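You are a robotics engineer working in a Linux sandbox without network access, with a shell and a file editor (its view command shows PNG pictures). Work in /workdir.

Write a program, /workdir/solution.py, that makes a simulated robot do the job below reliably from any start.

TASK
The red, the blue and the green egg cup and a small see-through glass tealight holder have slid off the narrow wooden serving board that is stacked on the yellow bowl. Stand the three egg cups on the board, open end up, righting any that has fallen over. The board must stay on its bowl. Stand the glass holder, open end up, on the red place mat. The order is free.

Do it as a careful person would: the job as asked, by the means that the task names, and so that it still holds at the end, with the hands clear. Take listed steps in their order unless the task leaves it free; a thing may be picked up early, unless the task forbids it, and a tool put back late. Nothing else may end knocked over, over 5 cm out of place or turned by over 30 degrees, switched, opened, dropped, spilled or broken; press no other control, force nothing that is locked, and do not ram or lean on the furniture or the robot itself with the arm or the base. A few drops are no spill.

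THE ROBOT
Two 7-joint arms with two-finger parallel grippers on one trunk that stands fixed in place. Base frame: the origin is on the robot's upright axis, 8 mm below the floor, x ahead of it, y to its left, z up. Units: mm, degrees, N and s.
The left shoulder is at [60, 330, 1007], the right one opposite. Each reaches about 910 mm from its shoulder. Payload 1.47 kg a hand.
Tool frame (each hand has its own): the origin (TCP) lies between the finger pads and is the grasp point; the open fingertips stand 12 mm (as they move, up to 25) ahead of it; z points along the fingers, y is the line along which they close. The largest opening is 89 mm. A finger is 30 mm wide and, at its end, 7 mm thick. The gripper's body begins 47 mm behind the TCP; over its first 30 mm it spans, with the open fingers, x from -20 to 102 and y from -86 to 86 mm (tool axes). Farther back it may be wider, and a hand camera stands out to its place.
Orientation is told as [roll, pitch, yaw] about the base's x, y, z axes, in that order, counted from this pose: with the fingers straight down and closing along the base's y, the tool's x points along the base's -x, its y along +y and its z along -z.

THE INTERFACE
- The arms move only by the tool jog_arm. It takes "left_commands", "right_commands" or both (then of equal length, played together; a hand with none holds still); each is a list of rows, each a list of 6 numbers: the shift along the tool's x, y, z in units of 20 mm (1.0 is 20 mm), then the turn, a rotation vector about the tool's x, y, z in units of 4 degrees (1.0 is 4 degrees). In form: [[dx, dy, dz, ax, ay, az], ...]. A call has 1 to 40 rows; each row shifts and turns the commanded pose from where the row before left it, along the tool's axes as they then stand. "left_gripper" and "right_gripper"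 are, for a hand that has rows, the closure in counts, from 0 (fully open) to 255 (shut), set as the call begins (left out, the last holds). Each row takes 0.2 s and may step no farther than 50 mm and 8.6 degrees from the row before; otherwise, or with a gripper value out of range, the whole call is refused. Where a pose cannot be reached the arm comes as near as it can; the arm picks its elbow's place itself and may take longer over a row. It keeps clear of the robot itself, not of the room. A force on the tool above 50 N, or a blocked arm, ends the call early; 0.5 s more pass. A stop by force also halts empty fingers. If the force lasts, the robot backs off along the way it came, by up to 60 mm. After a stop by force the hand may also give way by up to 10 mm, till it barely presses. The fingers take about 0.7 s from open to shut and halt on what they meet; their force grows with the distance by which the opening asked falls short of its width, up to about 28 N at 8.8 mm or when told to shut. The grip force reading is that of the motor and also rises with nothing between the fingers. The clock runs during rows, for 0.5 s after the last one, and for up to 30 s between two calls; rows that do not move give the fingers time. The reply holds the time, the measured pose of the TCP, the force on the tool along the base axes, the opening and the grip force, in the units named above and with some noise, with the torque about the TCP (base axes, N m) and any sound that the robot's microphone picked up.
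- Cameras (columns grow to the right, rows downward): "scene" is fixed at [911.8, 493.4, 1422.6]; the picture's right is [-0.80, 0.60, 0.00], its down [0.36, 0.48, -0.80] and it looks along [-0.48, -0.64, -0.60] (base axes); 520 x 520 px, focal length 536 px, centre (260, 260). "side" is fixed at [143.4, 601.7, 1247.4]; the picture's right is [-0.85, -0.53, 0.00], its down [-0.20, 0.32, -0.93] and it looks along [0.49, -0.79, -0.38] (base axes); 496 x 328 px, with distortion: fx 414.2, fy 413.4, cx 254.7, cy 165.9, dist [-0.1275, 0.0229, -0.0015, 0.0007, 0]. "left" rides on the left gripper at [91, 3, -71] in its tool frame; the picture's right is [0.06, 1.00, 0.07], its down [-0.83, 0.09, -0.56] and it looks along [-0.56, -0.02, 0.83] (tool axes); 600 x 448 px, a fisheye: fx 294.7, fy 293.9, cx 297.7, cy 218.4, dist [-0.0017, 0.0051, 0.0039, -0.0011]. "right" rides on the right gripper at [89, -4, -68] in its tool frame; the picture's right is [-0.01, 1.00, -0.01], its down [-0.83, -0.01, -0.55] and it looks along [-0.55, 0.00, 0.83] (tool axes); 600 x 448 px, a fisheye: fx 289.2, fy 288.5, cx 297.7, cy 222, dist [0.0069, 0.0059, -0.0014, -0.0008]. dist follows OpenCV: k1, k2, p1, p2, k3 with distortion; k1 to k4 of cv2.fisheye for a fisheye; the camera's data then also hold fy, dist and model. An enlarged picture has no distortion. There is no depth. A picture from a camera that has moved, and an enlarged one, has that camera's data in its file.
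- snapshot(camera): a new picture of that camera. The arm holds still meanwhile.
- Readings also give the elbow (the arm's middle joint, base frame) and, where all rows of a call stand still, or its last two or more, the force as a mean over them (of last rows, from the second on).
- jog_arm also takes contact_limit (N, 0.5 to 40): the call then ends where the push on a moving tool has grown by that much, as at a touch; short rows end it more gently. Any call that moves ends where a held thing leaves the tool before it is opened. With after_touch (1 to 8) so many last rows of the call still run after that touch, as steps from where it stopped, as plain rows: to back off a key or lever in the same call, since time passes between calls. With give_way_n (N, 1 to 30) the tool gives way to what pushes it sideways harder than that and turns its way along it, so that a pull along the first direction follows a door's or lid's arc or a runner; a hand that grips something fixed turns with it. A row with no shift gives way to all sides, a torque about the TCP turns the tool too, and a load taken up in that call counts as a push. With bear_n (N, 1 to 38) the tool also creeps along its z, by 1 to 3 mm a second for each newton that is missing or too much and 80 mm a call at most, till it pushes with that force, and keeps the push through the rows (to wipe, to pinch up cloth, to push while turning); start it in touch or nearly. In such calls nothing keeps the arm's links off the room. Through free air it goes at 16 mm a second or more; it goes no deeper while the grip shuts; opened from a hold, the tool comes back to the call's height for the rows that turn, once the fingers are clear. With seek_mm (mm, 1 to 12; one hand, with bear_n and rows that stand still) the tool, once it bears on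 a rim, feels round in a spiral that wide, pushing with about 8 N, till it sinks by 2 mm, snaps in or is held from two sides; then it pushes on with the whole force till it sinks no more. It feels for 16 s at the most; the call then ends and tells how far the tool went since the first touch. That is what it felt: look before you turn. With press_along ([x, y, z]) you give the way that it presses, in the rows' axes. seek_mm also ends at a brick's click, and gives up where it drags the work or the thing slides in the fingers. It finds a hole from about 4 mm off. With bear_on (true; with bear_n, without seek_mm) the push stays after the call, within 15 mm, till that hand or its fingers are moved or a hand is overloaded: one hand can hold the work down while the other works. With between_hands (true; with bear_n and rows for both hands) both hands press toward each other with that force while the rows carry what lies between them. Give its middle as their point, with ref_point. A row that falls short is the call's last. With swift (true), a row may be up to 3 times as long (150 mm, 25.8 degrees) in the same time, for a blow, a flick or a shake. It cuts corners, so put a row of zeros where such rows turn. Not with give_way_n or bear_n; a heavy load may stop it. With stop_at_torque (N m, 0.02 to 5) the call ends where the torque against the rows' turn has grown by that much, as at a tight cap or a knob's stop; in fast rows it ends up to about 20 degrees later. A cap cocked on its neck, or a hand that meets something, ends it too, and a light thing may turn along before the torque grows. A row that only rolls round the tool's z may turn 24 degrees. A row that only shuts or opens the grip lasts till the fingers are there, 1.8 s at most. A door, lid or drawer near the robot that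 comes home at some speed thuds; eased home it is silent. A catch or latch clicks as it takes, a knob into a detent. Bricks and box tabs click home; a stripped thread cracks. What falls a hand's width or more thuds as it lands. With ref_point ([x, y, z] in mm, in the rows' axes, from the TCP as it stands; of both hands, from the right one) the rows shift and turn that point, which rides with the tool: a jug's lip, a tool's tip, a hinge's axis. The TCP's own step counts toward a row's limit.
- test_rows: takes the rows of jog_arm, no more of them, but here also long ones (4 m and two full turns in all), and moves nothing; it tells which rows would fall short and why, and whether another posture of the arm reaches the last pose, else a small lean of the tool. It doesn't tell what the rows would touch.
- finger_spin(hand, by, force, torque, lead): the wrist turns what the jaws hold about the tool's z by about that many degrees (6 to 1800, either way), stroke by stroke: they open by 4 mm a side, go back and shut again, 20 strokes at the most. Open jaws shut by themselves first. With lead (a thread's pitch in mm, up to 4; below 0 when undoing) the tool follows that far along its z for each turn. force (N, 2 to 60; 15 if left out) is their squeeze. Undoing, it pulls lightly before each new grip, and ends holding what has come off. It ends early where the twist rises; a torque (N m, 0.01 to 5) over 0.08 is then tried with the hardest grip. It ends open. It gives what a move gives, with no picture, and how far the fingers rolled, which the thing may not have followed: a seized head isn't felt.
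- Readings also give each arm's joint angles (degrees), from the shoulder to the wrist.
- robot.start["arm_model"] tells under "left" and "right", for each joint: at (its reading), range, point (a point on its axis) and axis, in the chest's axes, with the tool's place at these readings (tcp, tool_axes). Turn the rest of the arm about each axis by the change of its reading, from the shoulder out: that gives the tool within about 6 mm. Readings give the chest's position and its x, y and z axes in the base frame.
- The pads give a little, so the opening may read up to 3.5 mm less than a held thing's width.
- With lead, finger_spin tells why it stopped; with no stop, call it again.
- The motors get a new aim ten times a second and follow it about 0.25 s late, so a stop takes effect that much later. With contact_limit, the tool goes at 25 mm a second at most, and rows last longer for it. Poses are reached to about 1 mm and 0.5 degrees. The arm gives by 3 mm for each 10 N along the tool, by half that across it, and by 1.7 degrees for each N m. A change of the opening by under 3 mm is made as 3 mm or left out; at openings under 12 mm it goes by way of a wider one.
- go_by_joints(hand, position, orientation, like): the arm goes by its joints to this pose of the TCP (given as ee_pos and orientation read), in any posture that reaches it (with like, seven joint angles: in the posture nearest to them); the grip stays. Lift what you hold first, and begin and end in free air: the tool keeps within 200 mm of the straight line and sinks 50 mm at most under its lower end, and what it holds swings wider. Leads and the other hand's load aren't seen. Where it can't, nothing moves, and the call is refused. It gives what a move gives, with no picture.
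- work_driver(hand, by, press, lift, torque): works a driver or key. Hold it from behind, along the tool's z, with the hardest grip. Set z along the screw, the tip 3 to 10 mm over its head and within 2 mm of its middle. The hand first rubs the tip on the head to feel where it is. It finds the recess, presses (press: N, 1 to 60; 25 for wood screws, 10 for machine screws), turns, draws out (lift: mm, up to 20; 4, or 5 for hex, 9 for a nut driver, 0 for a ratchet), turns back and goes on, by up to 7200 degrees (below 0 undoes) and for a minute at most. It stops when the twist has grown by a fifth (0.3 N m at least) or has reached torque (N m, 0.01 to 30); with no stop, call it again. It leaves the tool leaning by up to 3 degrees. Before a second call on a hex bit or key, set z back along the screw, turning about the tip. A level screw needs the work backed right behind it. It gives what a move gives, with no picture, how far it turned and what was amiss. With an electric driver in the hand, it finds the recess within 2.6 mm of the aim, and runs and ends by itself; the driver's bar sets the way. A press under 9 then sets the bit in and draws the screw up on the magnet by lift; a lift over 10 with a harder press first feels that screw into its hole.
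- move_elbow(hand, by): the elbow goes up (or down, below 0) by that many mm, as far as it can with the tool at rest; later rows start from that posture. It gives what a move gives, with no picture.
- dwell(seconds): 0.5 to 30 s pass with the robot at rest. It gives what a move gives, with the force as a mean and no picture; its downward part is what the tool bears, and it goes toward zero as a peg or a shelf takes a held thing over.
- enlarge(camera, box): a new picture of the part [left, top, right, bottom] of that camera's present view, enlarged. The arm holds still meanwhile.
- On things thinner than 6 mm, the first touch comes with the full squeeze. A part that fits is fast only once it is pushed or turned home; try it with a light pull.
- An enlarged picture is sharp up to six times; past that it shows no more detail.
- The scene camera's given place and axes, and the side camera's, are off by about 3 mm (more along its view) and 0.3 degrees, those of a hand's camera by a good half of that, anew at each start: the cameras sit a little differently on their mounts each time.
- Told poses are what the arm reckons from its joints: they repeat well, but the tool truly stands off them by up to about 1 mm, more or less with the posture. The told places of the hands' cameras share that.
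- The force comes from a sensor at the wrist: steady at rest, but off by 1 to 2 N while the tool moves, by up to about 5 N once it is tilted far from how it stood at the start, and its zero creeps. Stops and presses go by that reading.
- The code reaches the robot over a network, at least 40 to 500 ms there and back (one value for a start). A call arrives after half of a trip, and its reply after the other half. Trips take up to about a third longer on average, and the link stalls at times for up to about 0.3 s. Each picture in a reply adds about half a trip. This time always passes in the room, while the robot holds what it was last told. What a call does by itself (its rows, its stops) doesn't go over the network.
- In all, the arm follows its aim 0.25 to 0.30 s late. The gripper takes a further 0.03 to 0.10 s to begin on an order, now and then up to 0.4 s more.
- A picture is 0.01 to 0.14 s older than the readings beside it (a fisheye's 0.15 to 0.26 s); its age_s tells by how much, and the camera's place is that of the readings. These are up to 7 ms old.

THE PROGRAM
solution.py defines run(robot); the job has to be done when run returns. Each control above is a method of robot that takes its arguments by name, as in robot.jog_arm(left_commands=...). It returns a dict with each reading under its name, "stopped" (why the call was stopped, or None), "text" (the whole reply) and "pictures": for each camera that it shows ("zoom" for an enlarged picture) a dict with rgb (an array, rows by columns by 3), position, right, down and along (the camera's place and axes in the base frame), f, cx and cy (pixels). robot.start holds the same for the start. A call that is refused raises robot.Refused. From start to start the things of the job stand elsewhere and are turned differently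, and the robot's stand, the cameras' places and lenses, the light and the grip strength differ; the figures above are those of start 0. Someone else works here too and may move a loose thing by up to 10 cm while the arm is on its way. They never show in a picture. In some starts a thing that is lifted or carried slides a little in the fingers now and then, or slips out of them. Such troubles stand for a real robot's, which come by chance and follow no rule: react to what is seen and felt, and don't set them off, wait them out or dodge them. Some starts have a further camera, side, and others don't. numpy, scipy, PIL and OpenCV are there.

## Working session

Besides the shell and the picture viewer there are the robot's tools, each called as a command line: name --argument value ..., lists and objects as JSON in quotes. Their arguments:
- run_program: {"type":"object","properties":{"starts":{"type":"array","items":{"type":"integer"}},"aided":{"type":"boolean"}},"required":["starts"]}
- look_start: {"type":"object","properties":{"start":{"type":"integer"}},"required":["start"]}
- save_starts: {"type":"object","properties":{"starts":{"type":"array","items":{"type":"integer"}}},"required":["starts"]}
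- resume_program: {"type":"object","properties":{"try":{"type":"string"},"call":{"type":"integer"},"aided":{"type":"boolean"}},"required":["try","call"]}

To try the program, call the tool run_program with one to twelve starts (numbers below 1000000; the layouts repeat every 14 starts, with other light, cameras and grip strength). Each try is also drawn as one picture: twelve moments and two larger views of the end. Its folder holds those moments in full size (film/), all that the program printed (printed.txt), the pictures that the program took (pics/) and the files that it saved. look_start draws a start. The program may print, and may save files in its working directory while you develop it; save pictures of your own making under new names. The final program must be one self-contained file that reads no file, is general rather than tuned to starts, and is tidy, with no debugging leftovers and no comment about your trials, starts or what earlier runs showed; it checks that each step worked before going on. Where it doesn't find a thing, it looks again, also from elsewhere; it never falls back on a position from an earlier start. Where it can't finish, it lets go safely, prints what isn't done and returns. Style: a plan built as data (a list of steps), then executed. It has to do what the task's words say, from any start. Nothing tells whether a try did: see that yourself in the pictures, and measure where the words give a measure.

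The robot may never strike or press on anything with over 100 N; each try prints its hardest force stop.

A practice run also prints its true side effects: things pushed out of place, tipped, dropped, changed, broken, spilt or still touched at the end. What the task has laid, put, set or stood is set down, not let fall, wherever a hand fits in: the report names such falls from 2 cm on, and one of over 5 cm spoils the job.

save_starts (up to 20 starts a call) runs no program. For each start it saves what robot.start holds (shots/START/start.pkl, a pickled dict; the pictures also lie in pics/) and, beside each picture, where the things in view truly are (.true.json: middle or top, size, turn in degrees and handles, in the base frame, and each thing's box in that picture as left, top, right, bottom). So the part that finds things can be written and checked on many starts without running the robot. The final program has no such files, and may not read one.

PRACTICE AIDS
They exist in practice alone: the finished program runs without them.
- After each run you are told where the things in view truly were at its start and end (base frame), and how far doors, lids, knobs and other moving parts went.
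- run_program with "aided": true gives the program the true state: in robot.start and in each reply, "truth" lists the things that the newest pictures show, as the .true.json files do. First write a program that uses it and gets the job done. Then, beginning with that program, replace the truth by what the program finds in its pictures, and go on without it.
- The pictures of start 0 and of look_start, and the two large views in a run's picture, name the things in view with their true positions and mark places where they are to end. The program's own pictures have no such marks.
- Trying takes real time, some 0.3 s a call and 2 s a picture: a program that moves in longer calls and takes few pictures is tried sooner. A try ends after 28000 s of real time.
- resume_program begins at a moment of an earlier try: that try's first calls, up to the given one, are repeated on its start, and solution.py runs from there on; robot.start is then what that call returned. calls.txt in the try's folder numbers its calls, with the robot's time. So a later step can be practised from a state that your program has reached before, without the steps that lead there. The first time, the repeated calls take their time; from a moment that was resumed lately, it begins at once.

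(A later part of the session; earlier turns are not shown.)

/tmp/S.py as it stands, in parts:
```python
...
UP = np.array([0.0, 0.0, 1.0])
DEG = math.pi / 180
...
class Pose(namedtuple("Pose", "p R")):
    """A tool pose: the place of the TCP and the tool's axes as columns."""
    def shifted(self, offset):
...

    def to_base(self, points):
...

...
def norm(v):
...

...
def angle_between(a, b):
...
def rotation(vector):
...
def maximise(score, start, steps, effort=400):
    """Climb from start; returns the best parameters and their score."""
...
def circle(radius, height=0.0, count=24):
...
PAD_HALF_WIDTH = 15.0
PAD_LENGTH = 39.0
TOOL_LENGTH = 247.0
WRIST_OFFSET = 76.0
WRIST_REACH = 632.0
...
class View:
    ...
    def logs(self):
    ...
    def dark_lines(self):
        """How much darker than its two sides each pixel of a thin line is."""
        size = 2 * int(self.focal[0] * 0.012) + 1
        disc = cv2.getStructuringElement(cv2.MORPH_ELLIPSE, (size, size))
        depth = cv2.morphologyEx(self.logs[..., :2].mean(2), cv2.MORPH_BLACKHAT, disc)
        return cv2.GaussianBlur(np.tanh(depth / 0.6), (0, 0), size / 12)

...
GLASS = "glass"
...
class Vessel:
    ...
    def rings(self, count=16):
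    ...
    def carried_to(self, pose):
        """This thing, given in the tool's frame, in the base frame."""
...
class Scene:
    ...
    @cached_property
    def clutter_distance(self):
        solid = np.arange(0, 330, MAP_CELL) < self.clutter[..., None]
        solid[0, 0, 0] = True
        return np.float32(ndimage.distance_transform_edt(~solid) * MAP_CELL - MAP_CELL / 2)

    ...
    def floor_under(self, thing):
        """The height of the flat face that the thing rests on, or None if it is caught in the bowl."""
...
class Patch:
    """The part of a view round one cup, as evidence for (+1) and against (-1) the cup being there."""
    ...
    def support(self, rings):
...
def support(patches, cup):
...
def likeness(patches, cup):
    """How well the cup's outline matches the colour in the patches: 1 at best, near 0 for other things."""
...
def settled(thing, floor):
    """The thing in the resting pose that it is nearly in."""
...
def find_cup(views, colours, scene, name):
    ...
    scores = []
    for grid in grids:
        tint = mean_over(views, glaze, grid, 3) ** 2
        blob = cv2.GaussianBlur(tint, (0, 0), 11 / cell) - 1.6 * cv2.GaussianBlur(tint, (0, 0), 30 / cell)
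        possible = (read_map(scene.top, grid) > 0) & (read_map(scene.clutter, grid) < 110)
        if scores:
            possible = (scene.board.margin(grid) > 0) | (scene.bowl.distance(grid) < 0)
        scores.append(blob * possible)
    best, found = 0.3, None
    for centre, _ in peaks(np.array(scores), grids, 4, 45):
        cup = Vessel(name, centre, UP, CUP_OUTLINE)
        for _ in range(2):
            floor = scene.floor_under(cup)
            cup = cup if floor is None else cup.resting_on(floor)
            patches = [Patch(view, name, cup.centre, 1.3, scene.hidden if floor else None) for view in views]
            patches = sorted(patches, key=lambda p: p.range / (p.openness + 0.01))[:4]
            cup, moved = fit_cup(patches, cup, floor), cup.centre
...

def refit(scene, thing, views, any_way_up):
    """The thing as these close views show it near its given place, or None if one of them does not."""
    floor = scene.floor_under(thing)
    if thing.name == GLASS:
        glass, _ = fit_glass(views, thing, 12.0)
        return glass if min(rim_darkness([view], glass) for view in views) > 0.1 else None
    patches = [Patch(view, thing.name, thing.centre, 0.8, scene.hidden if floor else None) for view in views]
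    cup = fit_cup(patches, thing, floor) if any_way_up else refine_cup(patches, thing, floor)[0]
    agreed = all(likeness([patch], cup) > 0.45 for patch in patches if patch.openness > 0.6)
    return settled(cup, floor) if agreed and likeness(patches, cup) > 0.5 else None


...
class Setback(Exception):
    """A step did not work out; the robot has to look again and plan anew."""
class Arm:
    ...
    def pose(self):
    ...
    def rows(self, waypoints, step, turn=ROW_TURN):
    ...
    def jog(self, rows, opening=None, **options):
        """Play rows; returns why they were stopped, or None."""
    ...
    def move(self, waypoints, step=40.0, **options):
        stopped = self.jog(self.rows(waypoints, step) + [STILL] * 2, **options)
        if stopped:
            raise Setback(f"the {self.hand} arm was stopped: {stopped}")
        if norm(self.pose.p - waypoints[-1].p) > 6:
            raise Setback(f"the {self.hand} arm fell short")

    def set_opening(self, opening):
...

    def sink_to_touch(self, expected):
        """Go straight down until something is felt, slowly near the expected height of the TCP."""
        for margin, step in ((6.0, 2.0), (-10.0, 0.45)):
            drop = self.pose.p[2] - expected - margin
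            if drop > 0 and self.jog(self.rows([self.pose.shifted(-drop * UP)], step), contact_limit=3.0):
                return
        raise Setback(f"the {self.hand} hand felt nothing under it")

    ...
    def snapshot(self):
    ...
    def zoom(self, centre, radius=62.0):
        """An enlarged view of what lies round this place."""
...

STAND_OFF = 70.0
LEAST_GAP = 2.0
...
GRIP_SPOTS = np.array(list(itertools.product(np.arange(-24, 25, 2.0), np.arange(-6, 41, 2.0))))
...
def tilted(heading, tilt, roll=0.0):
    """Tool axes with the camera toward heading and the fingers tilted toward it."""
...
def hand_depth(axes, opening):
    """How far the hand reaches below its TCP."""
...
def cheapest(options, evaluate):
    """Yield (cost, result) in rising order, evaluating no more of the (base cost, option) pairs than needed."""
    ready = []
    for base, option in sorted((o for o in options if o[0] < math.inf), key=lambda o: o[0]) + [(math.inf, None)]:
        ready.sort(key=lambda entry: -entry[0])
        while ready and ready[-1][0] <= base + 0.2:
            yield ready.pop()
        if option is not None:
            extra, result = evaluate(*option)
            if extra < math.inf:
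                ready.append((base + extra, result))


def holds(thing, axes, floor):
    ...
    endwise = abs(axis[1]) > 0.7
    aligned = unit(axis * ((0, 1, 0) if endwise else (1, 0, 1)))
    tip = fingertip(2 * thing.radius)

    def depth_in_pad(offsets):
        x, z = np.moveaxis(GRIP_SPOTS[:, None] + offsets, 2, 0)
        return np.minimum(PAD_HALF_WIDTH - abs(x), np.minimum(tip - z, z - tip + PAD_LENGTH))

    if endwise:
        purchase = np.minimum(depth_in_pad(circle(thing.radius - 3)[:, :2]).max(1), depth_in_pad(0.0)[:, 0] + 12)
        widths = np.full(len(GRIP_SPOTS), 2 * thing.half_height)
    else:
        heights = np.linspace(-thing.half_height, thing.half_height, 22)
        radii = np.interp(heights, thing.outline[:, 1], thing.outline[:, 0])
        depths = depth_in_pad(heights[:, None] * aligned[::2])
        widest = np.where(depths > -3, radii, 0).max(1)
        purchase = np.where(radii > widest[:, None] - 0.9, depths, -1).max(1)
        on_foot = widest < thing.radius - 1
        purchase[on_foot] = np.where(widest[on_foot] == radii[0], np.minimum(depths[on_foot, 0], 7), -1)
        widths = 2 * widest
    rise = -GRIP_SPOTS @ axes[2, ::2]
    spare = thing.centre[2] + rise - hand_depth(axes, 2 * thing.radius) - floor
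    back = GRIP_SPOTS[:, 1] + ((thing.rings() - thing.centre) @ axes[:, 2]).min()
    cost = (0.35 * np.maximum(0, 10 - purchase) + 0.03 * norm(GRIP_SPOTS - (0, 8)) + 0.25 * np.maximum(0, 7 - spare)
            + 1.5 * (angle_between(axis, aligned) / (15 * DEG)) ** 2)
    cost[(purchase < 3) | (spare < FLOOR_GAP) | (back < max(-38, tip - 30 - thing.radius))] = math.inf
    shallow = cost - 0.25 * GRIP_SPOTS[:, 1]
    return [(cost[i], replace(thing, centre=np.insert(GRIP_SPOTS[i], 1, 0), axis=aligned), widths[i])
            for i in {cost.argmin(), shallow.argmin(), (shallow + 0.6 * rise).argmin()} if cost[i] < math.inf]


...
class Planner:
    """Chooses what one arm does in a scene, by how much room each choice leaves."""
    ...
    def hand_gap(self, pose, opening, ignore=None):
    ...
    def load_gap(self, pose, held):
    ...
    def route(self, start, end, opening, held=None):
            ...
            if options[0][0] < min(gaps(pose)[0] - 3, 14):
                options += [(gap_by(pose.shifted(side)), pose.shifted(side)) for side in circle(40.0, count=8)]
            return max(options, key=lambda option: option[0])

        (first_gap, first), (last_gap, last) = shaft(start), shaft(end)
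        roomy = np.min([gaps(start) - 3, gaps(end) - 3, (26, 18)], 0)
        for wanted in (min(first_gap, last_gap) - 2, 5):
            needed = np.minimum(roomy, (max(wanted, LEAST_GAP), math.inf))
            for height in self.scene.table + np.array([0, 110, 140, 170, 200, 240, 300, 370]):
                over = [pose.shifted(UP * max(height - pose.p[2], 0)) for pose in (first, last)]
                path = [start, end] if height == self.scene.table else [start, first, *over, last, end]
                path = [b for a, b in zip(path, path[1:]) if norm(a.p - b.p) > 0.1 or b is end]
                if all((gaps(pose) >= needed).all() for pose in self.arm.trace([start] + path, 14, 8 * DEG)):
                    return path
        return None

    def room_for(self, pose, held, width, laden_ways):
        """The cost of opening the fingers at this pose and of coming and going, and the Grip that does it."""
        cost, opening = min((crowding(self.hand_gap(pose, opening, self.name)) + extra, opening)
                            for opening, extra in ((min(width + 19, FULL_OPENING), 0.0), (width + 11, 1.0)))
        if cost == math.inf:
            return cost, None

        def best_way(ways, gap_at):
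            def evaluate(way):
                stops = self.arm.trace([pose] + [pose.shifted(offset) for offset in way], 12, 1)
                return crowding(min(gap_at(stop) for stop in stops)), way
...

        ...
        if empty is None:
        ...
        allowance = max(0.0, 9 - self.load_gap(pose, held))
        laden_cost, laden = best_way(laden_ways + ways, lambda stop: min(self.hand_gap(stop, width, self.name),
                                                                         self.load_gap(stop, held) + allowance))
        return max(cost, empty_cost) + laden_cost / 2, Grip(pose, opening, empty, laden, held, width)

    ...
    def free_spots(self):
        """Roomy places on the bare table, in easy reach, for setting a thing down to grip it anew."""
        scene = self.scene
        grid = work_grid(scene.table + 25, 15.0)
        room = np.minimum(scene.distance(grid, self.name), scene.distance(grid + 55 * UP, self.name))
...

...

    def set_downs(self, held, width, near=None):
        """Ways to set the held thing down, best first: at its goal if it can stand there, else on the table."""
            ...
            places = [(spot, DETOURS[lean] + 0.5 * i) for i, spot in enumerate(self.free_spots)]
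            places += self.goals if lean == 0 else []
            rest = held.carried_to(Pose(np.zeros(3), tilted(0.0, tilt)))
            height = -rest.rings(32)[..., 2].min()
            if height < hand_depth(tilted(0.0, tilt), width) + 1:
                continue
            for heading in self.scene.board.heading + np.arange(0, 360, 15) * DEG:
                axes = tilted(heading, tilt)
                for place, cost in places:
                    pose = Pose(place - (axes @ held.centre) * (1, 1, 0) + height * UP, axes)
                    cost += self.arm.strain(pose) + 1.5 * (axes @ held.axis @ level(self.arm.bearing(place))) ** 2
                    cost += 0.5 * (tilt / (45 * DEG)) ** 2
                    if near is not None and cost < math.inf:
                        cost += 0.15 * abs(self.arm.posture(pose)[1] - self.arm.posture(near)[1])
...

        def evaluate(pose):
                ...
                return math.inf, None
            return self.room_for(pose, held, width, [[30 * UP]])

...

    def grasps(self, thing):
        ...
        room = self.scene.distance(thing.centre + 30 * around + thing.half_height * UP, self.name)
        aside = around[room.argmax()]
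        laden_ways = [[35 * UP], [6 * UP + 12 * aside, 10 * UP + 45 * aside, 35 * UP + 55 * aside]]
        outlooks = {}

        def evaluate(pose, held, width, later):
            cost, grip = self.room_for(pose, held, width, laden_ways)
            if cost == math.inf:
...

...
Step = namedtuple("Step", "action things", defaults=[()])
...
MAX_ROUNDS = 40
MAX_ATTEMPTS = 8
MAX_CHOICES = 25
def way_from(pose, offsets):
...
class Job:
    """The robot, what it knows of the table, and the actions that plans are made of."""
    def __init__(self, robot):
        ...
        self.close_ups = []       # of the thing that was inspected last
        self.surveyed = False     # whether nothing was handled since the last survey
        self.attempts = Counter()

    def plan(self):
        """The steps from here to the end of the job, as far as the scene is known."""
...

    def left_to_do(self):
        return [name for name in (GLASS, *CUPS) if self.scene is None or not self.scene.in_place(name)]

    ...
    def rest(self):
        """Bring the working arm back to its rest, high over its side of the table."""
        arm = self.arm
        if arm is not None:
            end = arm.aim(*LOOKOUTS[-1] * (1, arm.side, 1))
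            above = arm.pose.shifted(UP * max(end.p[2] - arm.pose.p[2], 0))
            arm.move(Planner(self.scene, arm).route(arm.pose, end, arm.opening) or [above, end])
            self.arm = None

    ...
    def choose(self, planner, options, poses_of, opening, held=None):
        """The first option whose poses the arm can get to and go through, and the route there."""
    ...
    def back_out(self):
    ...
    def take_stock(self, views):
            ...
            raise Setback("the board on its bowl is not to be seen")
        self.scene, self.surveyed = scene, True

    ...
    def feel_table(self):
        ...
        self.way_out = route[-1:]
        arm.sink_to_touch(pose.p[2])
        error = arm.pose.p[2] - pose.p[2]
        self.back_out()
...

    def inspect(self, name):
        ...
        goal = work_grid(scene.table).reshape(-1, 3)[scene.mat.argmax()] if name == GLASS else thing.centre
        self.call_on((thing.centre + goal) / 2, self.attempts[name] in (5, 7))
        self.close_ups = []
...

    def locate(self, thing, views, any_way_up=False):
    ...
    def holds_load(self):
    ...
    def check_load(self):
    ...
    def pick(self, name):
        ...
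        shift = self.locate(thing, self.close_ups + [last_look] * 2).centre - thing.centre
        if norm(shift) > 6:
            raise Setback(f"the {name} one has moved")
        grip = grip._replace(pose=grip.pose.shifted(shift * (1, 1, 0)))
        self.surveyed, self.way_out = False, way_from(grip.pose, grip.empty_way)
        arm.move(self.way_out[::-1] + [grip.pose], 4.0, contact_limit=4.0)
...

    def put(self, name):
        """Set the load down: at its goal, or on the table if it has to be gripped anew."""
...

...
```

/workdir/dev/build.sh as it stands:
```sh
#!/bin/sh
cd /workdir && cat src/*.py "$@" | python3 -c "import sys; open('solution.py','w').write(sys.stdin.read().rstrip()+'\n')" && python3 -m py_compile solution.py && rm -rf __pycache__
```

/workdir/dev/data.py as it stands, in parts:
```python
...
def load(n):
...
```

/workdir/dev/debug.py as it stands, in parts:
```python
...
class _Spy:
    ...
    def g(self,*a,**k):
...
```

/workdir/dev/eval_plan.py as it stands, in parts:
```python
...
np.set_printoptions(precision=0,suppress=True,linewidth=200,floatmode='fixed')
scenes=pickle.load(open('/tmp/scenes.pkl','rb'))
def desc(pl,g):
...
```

View /workdir/view/a.png

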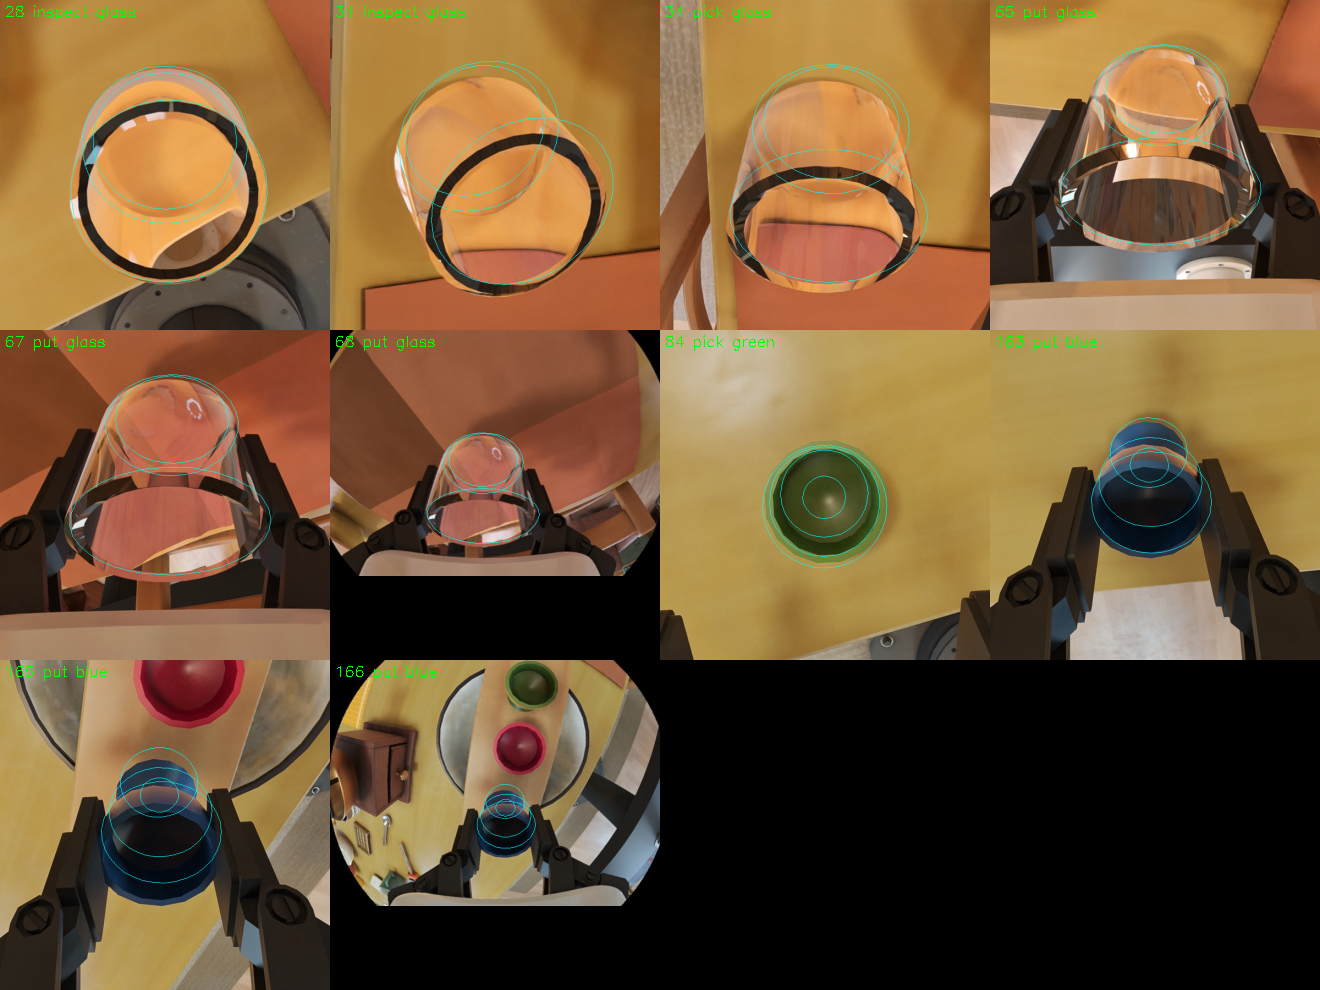

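```bash
cd /workdir && cat > dev/sub.py <<'E'
def sub(f,a,b):
    import glob
    f=glob.glob('/workdir/src/%s*'%f)[0] if '/' not in f else f
    s=open(f).read(); assert s.count(a)==1,(f,a,s.count(a)); open(f,'w').write(s.replace(a,b))
def between(f,a,b,new):
    import glob
    f=glob.glob('/workdir/src/%s*'%f)[0] if '/' not in f else f
    s=open(f).read(); assert s.count(a)==1,(f,a,s.count(a)); i=s.index(a); j=s.index(b,i) if b else len(s); open(f,'w').write(s[:i]+new+s[j:])
E
PYTHONPATH=dev python3 - <<'E'
from sub import *
sub('20','''        size = 2 * int(self.focal[0] * 0.012) + 1
        disc = cv2.getStructuringElement(cv2.MORPH_ELLIPSE, (size, size))
        depth = cv2.morphologyEx(self.logs[..., :2].mean(2), cv2.MORPH_BLACKHAT, disc)
        return cv2.GaussianBlur(np.tanh(depth / 0.6), (0, 0), size / 12)''','''        size = 35 if self.fisheye is None else 7
        disc = cv2.getStructuringElement(cv2.MORPH_ELLIPSE, (size, size))
        depth = cv2.morphologyEx(self.logs[..., :2].mean(2), cv2.MORPH_BLACKHAT, disc)
        return cv2.GaussianBlur(np.tanh(depth / 0.6), (0, 0), (size - 4) / 5)''')
sub('44','''def refit(scene, thing, views, any_way_up):''','''def refit_load(view, held, width):
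    """A cup between the pads (in the tool's frame), after it may have slid and turned on them."""
    patch = Patch(view, held.name, view.tool.to_base(held.centre), 0.7)
    endwise = abs(held.axis[1]) > 0.7
    sized = replace(held, outline=held.outline * np.clip(width / (2 * held.outline[-1, int(endwise)]), 0.95, 1.05))

    def slid(cup, q):
        return replace(cup, centre=cup.centre + (q[0], 0, q[1]), axis=rotation((0, q[2], 0)) @ cup.axis)

    def score(q):
        change = norm(q * (1, 1, 25))
        return patch.support(slid(sized, q).carried_to(view.tool).rings()) - 0.002 * math.hypot(change, 2)

    starts = [(0, 0, 0), (0, 0, 0.4), (0, 0, -0.4), (8, 8, 0), (-8, -8, 0)]
    q, _ = max((maximise(score, start, [4, 4, 0.15]) for start in starts), key=lambda fit: fit[1])
    q[2] *= abs(q[2]) > 7 * DEG
    return slid(held, q) if likeness([patch], slid(sized, q).carried_to(view.tool)) > 0.3 else held


def refit(scene, thing, views, any_way_up):''')
sub('44','best, found = 0.3, None','best, found = 0.36, None')
sub('50','''    def sink_to_touch(self, expected):
        """Go straight down until something is felt, slowly near the expected height of the TCP."""
        for margin, step in ((6.0, 2.0), (-10.0, 0.45)):
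            drop = self.pose.p[2] - expected - margin
            if drop > 0 and self.jog(self.rows([self.pose.shifted(-drop * UP)], step), contact_limit=3.0):
                return''','''    def sink_to_touch(self, expected, lowest):
        """Go straight down until something is felt, most slowly near the TCP's expected height."""
        for height, step in ((expected + 7, 2.0), (expected - 9, 0.5), (lowest, 1.0)):
            drop = self.pose.p[2] - height
            if drop > 0 and self.jog(self.rows([self.pose.shifted(-drop * UP)], step), contact_limit=3.0):
                return''')
sub('60','STAND_OFF = 70.0','STAND_OFF = 64.0\nHOVER = 30.0')
sub('60','''        while ready and ready[-1][0] <= base + 0.2:''','''        while ready and ready[-1][0] <= base + 0.2 + 0.04 * len(ready):''')
between('60','''    if endwise:
        purchase''','''    rise = -GRIP''','''    if endwise:
        purchase = np.minimum(depth_in_pad(circle(thing.radius - 3)[:, :2]).max(1), depth_in_pad(0.0)[:, 0] + 12)
        seat, widths = depth_in_pad(0.0)[:, 0] + 6, np.full(len(GRIP_SPOTS), 2 * thing.half_height)
    else:
        heights = np.linspace(-thing.half_height, thing.half_height, 22)
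        radii = np.interp(heights, thing.outline[:, 1], thing.outline[:, 0])
        depths = depth_in_pad(heights[:, None] * aligned[::2])
        widest = np.where(depths > -3, radii, 0).max(1)
        band = radii > widest[:, None] - 0.9
        purchase, seat = np.where(band, depths, -1).max(1), (band * depths).sum(1) / band.sum(1)
        on_foot = widest < thing.radius - 1
        purchase[on_foot] = np.where(widest[on_foot] == radii[0], np.minimum(depths[on_foot, 0], 7), -1)
        seat, widths = np.where(on_foot, purchase, seat), 2 * widest
''')
sub('60','''    cost = (0.35 * np.maximum(0, 10 - purchase) + 0.03 * norm(GRIP_SPOTS - (0, 8)) + 0.25 * np.maximum(0, 7 - spare)
            + 1.5 * (angle_between(axis, aligned) / (15 * DEG)) ** 2)''','''    cost = (0.25 * np.maximum(0, 10 - purchase) + 0.2 * np.maximum(0, 14 - seat) + 0.03 * norm(GRIP_SPOTS - (0, 14))
            + 0.3 * np.maximum(0, 7 - spare) + 1.5 * (angle_between(axis, aligned) / (15 * DEG)) ** 2)''')
sub('60','shallow = cost - 0.25 * GRIP_SPOTS[:, 1]','shallow = cost - 0.36 * GRIP_SPOTS[:, 1]')
sub('60','[0, 110, 140, 170, 200, 240, 300, 370]','[0, 80, 110, 140, 170, 200, 240, 300, 370]')
sub('60','''    def room_for(self, pose, held, width, laden_ways):
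        """The cost of opening the fingers at this pose and of coming and going, and the Grip that does it."""''','''    def room_for(self, pose, held, width, aside=None):
        """The cost of opening the fingers at this pose and of coming and going, and the Grip that does it.
        The load goes straight up or down, unless a direction is given in which it may be drawn aside."""''')
sub('60','''        laden_cost, laden = best_way(laden_ways + ways, lambda stop: min(self.hand_gap(stop, width, self.name),
                                                                         self.load_gap(stop, held) + allowance))
''','''        lifts = [[HOVER * UP]]
        if aside is not None:
            lifts += [[6 * UP + 12 * aside, 10 * UP + 45 * aside, HOVER * UP + 55 * aside], *ways]
        laden_cost, laden = best_way(lifts, lambda stop: min(self.hand_gap(stop, width, self.name),
                                                             self.load_gap(stop, held) + allowance))
''')
sub('60','''    def set_downs(self, held, width, near=None):''','''    def set_downs(self, held, width, near=None, to_goal=True):''')
sub('60','''            places += self.goals if lean == 0 else []
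            rest = held.carried_to(Pose(np.zeros(3), tilted(0.0, tilt)))
            height = -rest.rings(32)[..., 2].min()
            if height < hand_depth(tilted(0.0, tilt), width) + 1:
                continue
''','''            places += self.goals if to_goal and lean == 0 else []
            height = -held.carried_to(Pose(np.zeros(3), tilted(0.0, tilt))).rings(32)[..., 2].min()
            shortfall = max(0.0, hand_depth(tilted(0.0, tilt), width) + 2 - height)
            if shortfall > 12:
                continue
''')
sub('60','''                    cost += 0.5 * (tilt / (45 * DEG)) ** 2
''','''                    cost += 0.5 * (tilt / (45 * DEG)) ** 2 + 1.5 * shortfall
''')
sub('60','''(1, 1, 0) + height * UP, axes)''','''(1, 1, 0) + (height + 1.05 * shortfall) * UP, axes)''')
sub('60','return self.room_for(pose, held, width, [[30 * UP]])','return self.room_for(pose, held, width)')
sub('60','''        aside = around[room.argmax()]
        laden_ways = [[35 * UP], [6 * UP + 12 * aside, 10 * UP + 45 * aside, 35 * UP + 55 * aside]]
''','')
sub('60','self.room_for(pose, held, width, laden_ways)','self.room_for(pose, held, width, around[room.argmax()])')

sub('70','''        self.surveyed = False     # whether nothing was handled since the last survey
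''','''        self.in_doubt = True      # whether things may lie otherwise than the scene says
        self.handled = False      # whether anything was touched since the last survey
''')
between('70','''        scene = self.scene
        if not self.surveyed''','''    def left_to_do''','''        if self.in_doubt:
            return [Step(self.survey)]
        if self.felt_table is None and self.attempts["table"] < 3:
            return [Step(self.feel_table)]
        names = [name for name in self.left_to_do() if self.attempts[name] < MAX_ATTEMPTS]
        found = sorted((name for name in names if name in self.scene.things), key=self.turn_of)
        if found:
            return [Step(action, (name,)) for name in found for action in (self.inspect, self.pick, self.put)]
        if self.handled:
            return [Step(self.survey)]
        return [Step(self.search, (name,)) for name in names[:1]]

    def recovery(self):
        """The steps that free the hand after a setback; each is tried whether or not the last one worked."""
        self.in_doubt = True
        return [Step(self.put_aside), Step(self.let_go), Step(self.back_out)]

''')
sub('70','self.scene, self.surveyed = scene, True','self.scene, self.in_doubt, self.handled = scene, False, False')
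sub('70','arm.sink_to_touch(pose.p[2])\n','arm.sink_to_touch(pose.p[2], pose.p[2] - 12)\n')
sub('70','''        if norm(shift) > 6:''','''        if norm(shift) > 8:''')
sub('70','self.surveyed, self.way_out = False, way_from','self.handled, self.way_out = True, way_from')
sub('70','MAX_ATTEMPTS = 8','MAX_ATTEMPTS = 10')
sub('70','in (5, 7)','in (6, 9)')
between('70','''    def put(self, name):''',None,'''    def look_at_load(self):
        """How the load sits in the fingers now. The glass is only felt: its goal leaves room for a slide."""
        self.check_load()
        arm, held = self.arm, self.grip.held
        if held.name != GLASS:
            held = refit_load(arm.zoom(arm.pose.to_base(held.centre)), held, arm.opening + PAD_GIVE)
            self.grip = self.grip._replace(held=held)
        return held

    def carry(self, to_goal):
        """Bring the load over a place where it can be set down, aiming anew when it slides on the way."""
        arm, width, held = self.arm, self.grip.width, self.look_at_load()
        planner = Planner(self.scene, arm, held.name)
        for _ in range(4):
            landing, route = self.choose(
                planner, planner.set_downs(held, width, arm.pose, to_goal),
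                lambda g: way_from(g.pose, [*g.laden_way, 0, *g.empty_way]), lambda _: width, held)
            arm.move(route, 22.0)
            held = self.look_at_load()
            if norm(held.centre - landing.held.centre) < 4 and angle_between(held.axis, landing.held.axis) < 9 * DEG:
                break
        return landing

    def put(self, name, to_goal=True):
        """Set the load down: at its goal, or on the table if it has to be gripped anew."""
        if self.grip is None:
            return
        arm, landing = self.arm, self.carry(to_goal)
        arm.snapshot()
        arm.sink_to_touch(landing.pose.p[2], landing.pose.p[2] - 28)
        thing = self.look_at_load().carried_to(arm.pose)
        self.release(landing)
        self.scene.things[name] = thing = settled(thing, self.scene.floor_under(thing))
        self.back_out()
        self.locate(thing, [arm.zoom(thing.centre)])

    def release(self, grip):
        self.way_out = way_from(self.arm.pose, grip.empty_way)
        self.arm.set_opening(max(grip.opening, self.arm.opening + 10))
        self.grip = None

    def put_aside(self):
        if self.holds_load() and not self.way_out:
            self.put(self.grip.held.name, to_goal=False)

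    def let_go(self):
        """Open the fingers; a load that is still in the air is first lowered until it touches."""
        if self.holds_load() and not self.way_out:
            lowest = self.grip.held.carried_to(self.arm.pose).rings()[..., 2].min()
            height = self.arm.pose.p[2] - lowest + self.scene.table
            self.arm.sink_to_touch(height, height - 40)
        if self.grip is not None:
            self.release(self.grip)


def execute(steps):
    """Carry out the steps in order; False if one of them met with a setback."""
    try:
        for step in steps:
            step.action(*step.things)
    except Setback as setback:
        print(f"Setback: {setback}.")
        return False
    return True


def run(robot):
    job = Job(robot)
    for _ in range(MAX_ROUNDS):
        steps = job.plan()
        if not steps:
            break
        if not execute(steps):
            for step in job.recovery():
                execute([step])
    execute([Step(job.rest)])
    for name in job.left_to_do():
        print("Not done:", "the glass holder does not stand on the mat." if name == GLASS
              else f"the {name} egg cup does not stand on the board.")
''')
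sub('70','''        arm = self.arm
        if arm is not None:
''','''        arm = self.arm
        if self.grip is not None:
            raise Setback(f"the {arm.hand} hand is not free")
        if arm is not None:
''')
sub('10','PAD_LENGTH = 39.0\n','PAD_LENGTH = 39.0\nPAD_GIVE = 3.2\n')
sub('50','''f"the {self.hand} arm was stopped: {stopped}"''','''f"the {self.hand} arm {stopped.split(';')[0]}"''')
E
dev/build.sh dev/debug.py; cat > /tmp/fix.py <<'E'
import sys; sys.path.insert(0,'dev')
from data import *
sc=pickle.load(open('/tmp/scenes.pkl','rb'))
for s in sc.values():
    s.clutter[s.top<32]=np.minimum(s.clutter[s.top<32],150); s.__dict__.pop('clutter_distance',None)
    for k,t in s.things.items():
        if t.tilt<0.3: s.things[k]=replace(t,axis=UP)
pickle.dump(sc,open('/tmp/scenes.pkl','wb'))
E
python3 /tmp/fix.py; (python3 dev/eval_plan.py 0 2 3 4 5 6 > /tmp/a.txt &  python3 dev/eval_plan.py 7 9 10 11 12 13 15 > /tmp/b.txt; wait); cat /tmp/a.txt /tmp/b.txt
```

```text
0 red 86>90 c20.9 h-144 t10 r-12 spin-126 gap5.8 op19 [ 0. 26.] END => c11.3 h-4 t0 r0 spin2 gap86.0 op19 [645. 270. 780.] 75 3s
0 red 90>0 c4.3 h86 t-28 r0 spin79 gap86.7 op19 [-10.  20.] w44 => c2.8 h-64 t62 r0 spin-51 gap16.5 op19 [634.  11. 866.] 140 2s
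2 glass 0>0 c7.9 h20 t-10 r0 spin-3 gap12.4 op19 [ 0. 38.] w68 => c0.0 h-12 t-10 r-0 spin-5 gap114.9 op19 [ 660. -402.  771.] 170 3s
2 red 180>87 c15.2 h50 t-35 r-0 spin48 gap35.1 op19 [ 6. 24.] w38 => c12.8 h63 t59 r-0 spin92 gap21.2 op19 [570. 315. 760.] 80 1s
2 red 87>0 c4.2 h63 t-20 r-0 spin55 gap41.7 op19 [-10.  18.] w44 => c3.0 h-72 t66 r0 spin-68 gap15.6 op19 [635.  70. 848.] 140 2s
3 green 0>0 c4.5 h20 t0 r0 spin29 gap9.5 op19 [ 0. 16.] w44 => c2.0 h-12 t0 r0 spin11 gap16.7 op19 [683.  70. 860.] 240 4s
4 red 86>0 c5.1 h-139 t-20 r-0 spin-132 gap36.3 op19 [-10.  18.] w44 => c2.9 h-89 t66 r0 spin-88 gap15.6 op19 [626.  81. 864.] 140 3s
6 glass 0>0 c5.0 h-0 t52 r0 spin-39 gap17.2 op19 [-4.  8.] w68 => c1.1 h-83 t52 r0 spin-101 gap25.6 op19 [ 708. -324.  772.] 170 6s
6 red 38>0 c8.0 h-48 t10 r-24 spin-53 gap7.7 op19 [ 6. 32.] w44 => c0.5 h-128 t-27 r-0 spin-89 gap25.1 op19 [647.  17. 849.] 170 4s
7 glass 0>0 c4.4 h20 t10 r-0 spin0 gap12.9 op19 [-2.  6.] w68 => c2.0 h108 t10 r0 spin132 gap11.1 op19 [ 570. -522.  785.] 170 4s
10 red 86>0 c5.7 h101 t-35 r-0 spin103 gap21.0 op19 [-12.  26.] w44 => c2.0 h-91 t51 r0 spin-72 gap12.1 op19 [685. -90. 867.] 65 4s
11 red 86>90 c17.6 h-60 t69 r0 spin-60 gap12.1 op19 [ 4. 26.] END => c11.2 h-0 t0 r0 spin4 gap45.5 op19 [630. 285. 781.] 78 5s
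11 red 90>0 c6.3 h-104 t-28 r-0 spin-86 gap16.6 op19 [-10.  20.] w44 => c2.5 h-75 t62 r0 spin-71 gap16.5 op19 [678.  71. 867.] 140 3s
12 red 180>87 c22.2 h-100 t69 r0 spin-98 gap6.0 op19 [ 0. 14.] w43 => c11.3 h-85 t-25 r-0 spin-78 gap91.5 op19 [570. 375. 777.] 33 3s
12 red 87>0 c4.4 h95 t-20 r0 spin79 gap112.1 op19 [-10.  18.] w44 => c3.1 h-85 t67 r0 spin-77 gap15.6 op19 [609.  23. 865.] 140 3s
15 red 86>0 c4.5 h-61 t65 r0 spin-79 gap28.8 op19 [ 0. 24.] w44 => c1.6 h-73 t-21 r-0 spin-46 gap19.0 op19 [602. 125. 861.] 140 3s
```

run_program --starts '[1,2,3,6]' --aided true

```text
start 1: the program ran to its end; ended at 331 s after 167 calls; force stops 0; side effects: none; picture: runs/008_start1/film.png
truly, at the start (base frame, mm): egg cup middle [493.0, 187.0, 773.0], turned -122.0 degrees; serving board middle [618.0, 72.0, 836.0], turned -73.0 degrees; egg cup middle [502.0, 616.0, 773.0], turned 20.0 degrees; egg cup middle [667.0, 271.0, 772.0], turned 29.0 degrees; tealight holder middle [523.0, -93.0, 782.0], turned -84.0 degrees; place mat middle [695.0, -348.0, 753.0], its own corners [[494.0, -154.0, 754.0], [566.0, -596.0, 754.0], [895.0, -542.0, 754.0], [823.0, -101.0, 754.0]], 100% lying open; enamel bowl middle [622.0, 71.0, 793.0], turned -83.0 degrees
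truly, at the end (base frame, mm): egg cup middle [619.0, 65.0, 860.0], turned 159.0 degrees; serving board middle [618.0, 72.0, 836.0], turned -73.0 degrees; egg cup middle [639.0, 17.0, 860.0], turned -39.0 degrees; egg cup middle [604.0, 116.0, 860.0], turned 55.0 degrees; tealight holder middle [667.0, -318.0, 783.0], turned -101.0 degrees; place mat middle [695.0, -348.0, 753.0], its own corners [[494.0, -154.0, 754.0], [566.0, -596.0, 754.0], [895.0, -542.0, 754.0], [823.0, -101.0, 754.0]], 100% lying open; lighter button middle [671.0, 473.0, 778.0], slid to -0.0 (shut 0.0, open 5.0); gas lighter middle [690.0, 441.0, 764.0], turned -58.0 degrees
truly, parts that move: coffee mill crank turns from 0 (shut) to 360 (open) degrees: -0 at the start, -0 to -0 on the way, -0 at the end; coffee mill drawer slides from 0 (shut) to 85 (open) mm: 0 at the start, 0 to 0 on the way, 0 at the end; lighter button slides from 0 (shut) to 5 (open) mm: -0 at the start, -0 to -0 on the way, -0 at the end; kitchen scale tare button slides from 0 (shut) to 2 (open) mm: -0 at the start, -0 to -0 on the way, -0 at the end

start 2: the program ran to its end; ended at 257 s after 133 calls; force stops 0; side effects: none; picture: runs/008_start2/film.png
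truly, at the start (base frame, mm): egg cup middle [486.0, 148.0, 762.0], turned 68.0 degrees; serving board middle [635.0, 13.0, 824.0], turned -87.0 degrees; egg cup middle [449.0, 539.0, 762.0], turned 127.0 degrees; egg cup middle [666.0, 234.0, 761.0], turned 104.0 degrees; tealight holder middle [518.0, -132.0, 769.0], turned -87.0 degrees; place mat middle [679.0, -393.0, 741.0], its own corners [[486.0, -192.0, 741.0], [542.0, -636.0, 741.0], [872.0, -594.0, 741.0], [816.0, -151.0, 741.0]], 100% lying open; enamel bowl middle [630.0, 17.0, 781.0], turned -87.0 degrees
truly, at the end (base frame, mm): egg cup middle [633.0, 11.0, 849.0], turned 55.0 degrees; serving board middle [635.0, 13.0, 824.0], turned -87.0 degrees; egg cup middle [641.0, -36.0, 849.0], turned -15.0 degrees; egg cup middle [632.0, 68.0, 849.0], turned -169.0 degrees; tealight holder middle [660.0, -402.0, 770.0], turned -109.0 degrees; place mat middle [679.0, -393.0, 741.0], its own corners [[486.0, -192.0, 741.0], [542.0, -636.0, 741.0], [872.0, -594.0, 741.0], [816.0, -151.0, 741.0]], 100% lying open; lighter button middle [683.0, 420.0, 766.0], slid to -0.0 (shut 0.0, open 5.0); gas lighter middle [705.0, 389.0, 751.0], turned -55.0 degrees
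truly, parts that move: coffee mill crank turns from 0 (shut) to 360 (open) degrees: -0 at the start, -0 to -0 on the way, -0 at the end; coffee mill drawer slides from 0 (shut) to 85 (open) mm: 0 at the start, 0 to 0 on the way, 0 at the end; lighter button slides from 0 (shut) to 5 (open) mm: -0 at the start, -0 to -0 on the way, -0 at the end

start 3: the program ran to its end; ended at 389 s after 161 calls; force stops 0; side effects: none; picture: runs/008_start3/film.png
truly, at the start (base frame, mm): egg cup middle [733.0, 221.0, 773.0], turned 47.0 degrees; serving board middle [685.0, 17.0, 836.0], turned -87.0 degrees; egg cup middle [655.0, 221.0, 773.0], turned -169.0 degrees; egg cup middle [694.0, 205.0, 773.0], turned -87.0 degrees; tealight holder middle [564.0, -108.0, 781.0], turned 93.0 degrees; place mat middle [733.0, -384.0, 753.0], its own corners [[546.0, -177.0, 753.0], [589.0, -622.0, 753.0], [920.0, -590.0, 753.0], [878.0, -145.0, 753.0]], 100% lying open; enamel bowl middle [689.0, 16.0, 793.0], turned -95.0 degrees
truly, at the end (base frame, mm): egg cup middle [685.0, 84.0, 860.0], turned 67.0 degrees; serving board middle [685.0, 17.0, 836.0], turned -87.0 degrees; egg cup middle [684.0, -37.0, 860.0], turned 160.0 degrees; egg cup middle [682.0, 23.0, 860.0], turned -141.0 degrees; tealight holder middle [715.0, -397.0, 782.0], turned 61.0 degrees; place mat middle [733.0, -384.0, 753.0], its own corners [[546.0, -177.0, 753.0], [589.0, -622.0, 753.0], [920.0, -590.0, 753.0], [878.0, -145.0, 753.0]], 100% lying open
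truly, parts that move: coffee mill crank turns from 0 (shut) to 360 (open) degrees: -0 at the start, -0 to -0 on the way, -0 at the end; coffee mill drawer slides from 0 (shut) to 85 (open) mm: 0 at the start, 0 to 0 on the way, 0 at the end; lighter button slides from 0 (shut) to 5 (open) mm: -0 at the start, -0 to -0 on the way, -0 at the end; kitchen scale tare button slides from 0 (shut) to 2 (open) mm: -0 at the start, -0 to -0 on the way, -0 at the end
Setback: the green one is not where it was expected.

start 6: the program ran to its end; ended at 269 s after 132 calls; force stops 0; side effects: none; picture: runs/008_start6/film.png
truly, at the start (base frame, mm): egg cup middle [528.0, 309.0, 762.0], turned -102.0 degrees; serving board middle [668.0, 63.0, 825.0], turned 68.0 degrees; egg cup middle [687.0, 428.0, 762.0], turned -67.0 degrees; egg cup middle [656.0, 408.0, 769.0], turned -121.0 degrees; tealight holder middle [573.0, -78.0, 770.0], turned -86.0 degrees; place mat middle [733.0, -347.0, 742.0], its own corners [[541.0, -145.0, 742.0], [595.0, -589.0, 742.0], [925.0, -549.0, 742.0], [872.0, -105.0, 742.0]], 100% lying open
truly, at the end (base frame, mm): egg cup middle [669.0, 69.0, 848.0], turned -50.0 degrees; serving board middle [668.0, 63.0, 825.0], turned 68.0 degrees; egg cup middle [686.0, 115.0, 848.0], turned -46.0 degrees; egg cup middle [648.0, 18.0, 848.0], turned 180.0 degrees; tealight holder middle [708.0, -325.0, 771.0], turned -168.0 degrees; place mat middle [733.0, -347.0, 742.0], its own corners [[541.0, -145.0, 742.0], [595.0, -589.0, 742.0], [925.0, -549.0, 742.0], [872.0, -105.0, 742.0]], 100% lying open; lighter button middle [726.0, 481.0, 766.0], slid to -0.0 (shut 0.0, open 5.0); gas lighter middle [744.0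, 448.0, 752.0], turned -61.0 degrees
truly, parts that move: coffee mill crank turns from 0 (shut) to 360 (open) degrees: -0 at the start, -0 to -0 on the way, -0 at the end; coffee mill drawer slides from 0 (shut) to 85 (open) mm: 0 at the start, 0 to 0 on the way, 0 at the end; lighter button slides from 0 (shut) to 5 (open) mm: -0 at the start, -0 to -0 on the way, -0 at the end; kitchen scale tare button slides from 0 (shut) to 2 (open) mm: -0 at the start, -0 to -0 on the way, -0 at the end
```

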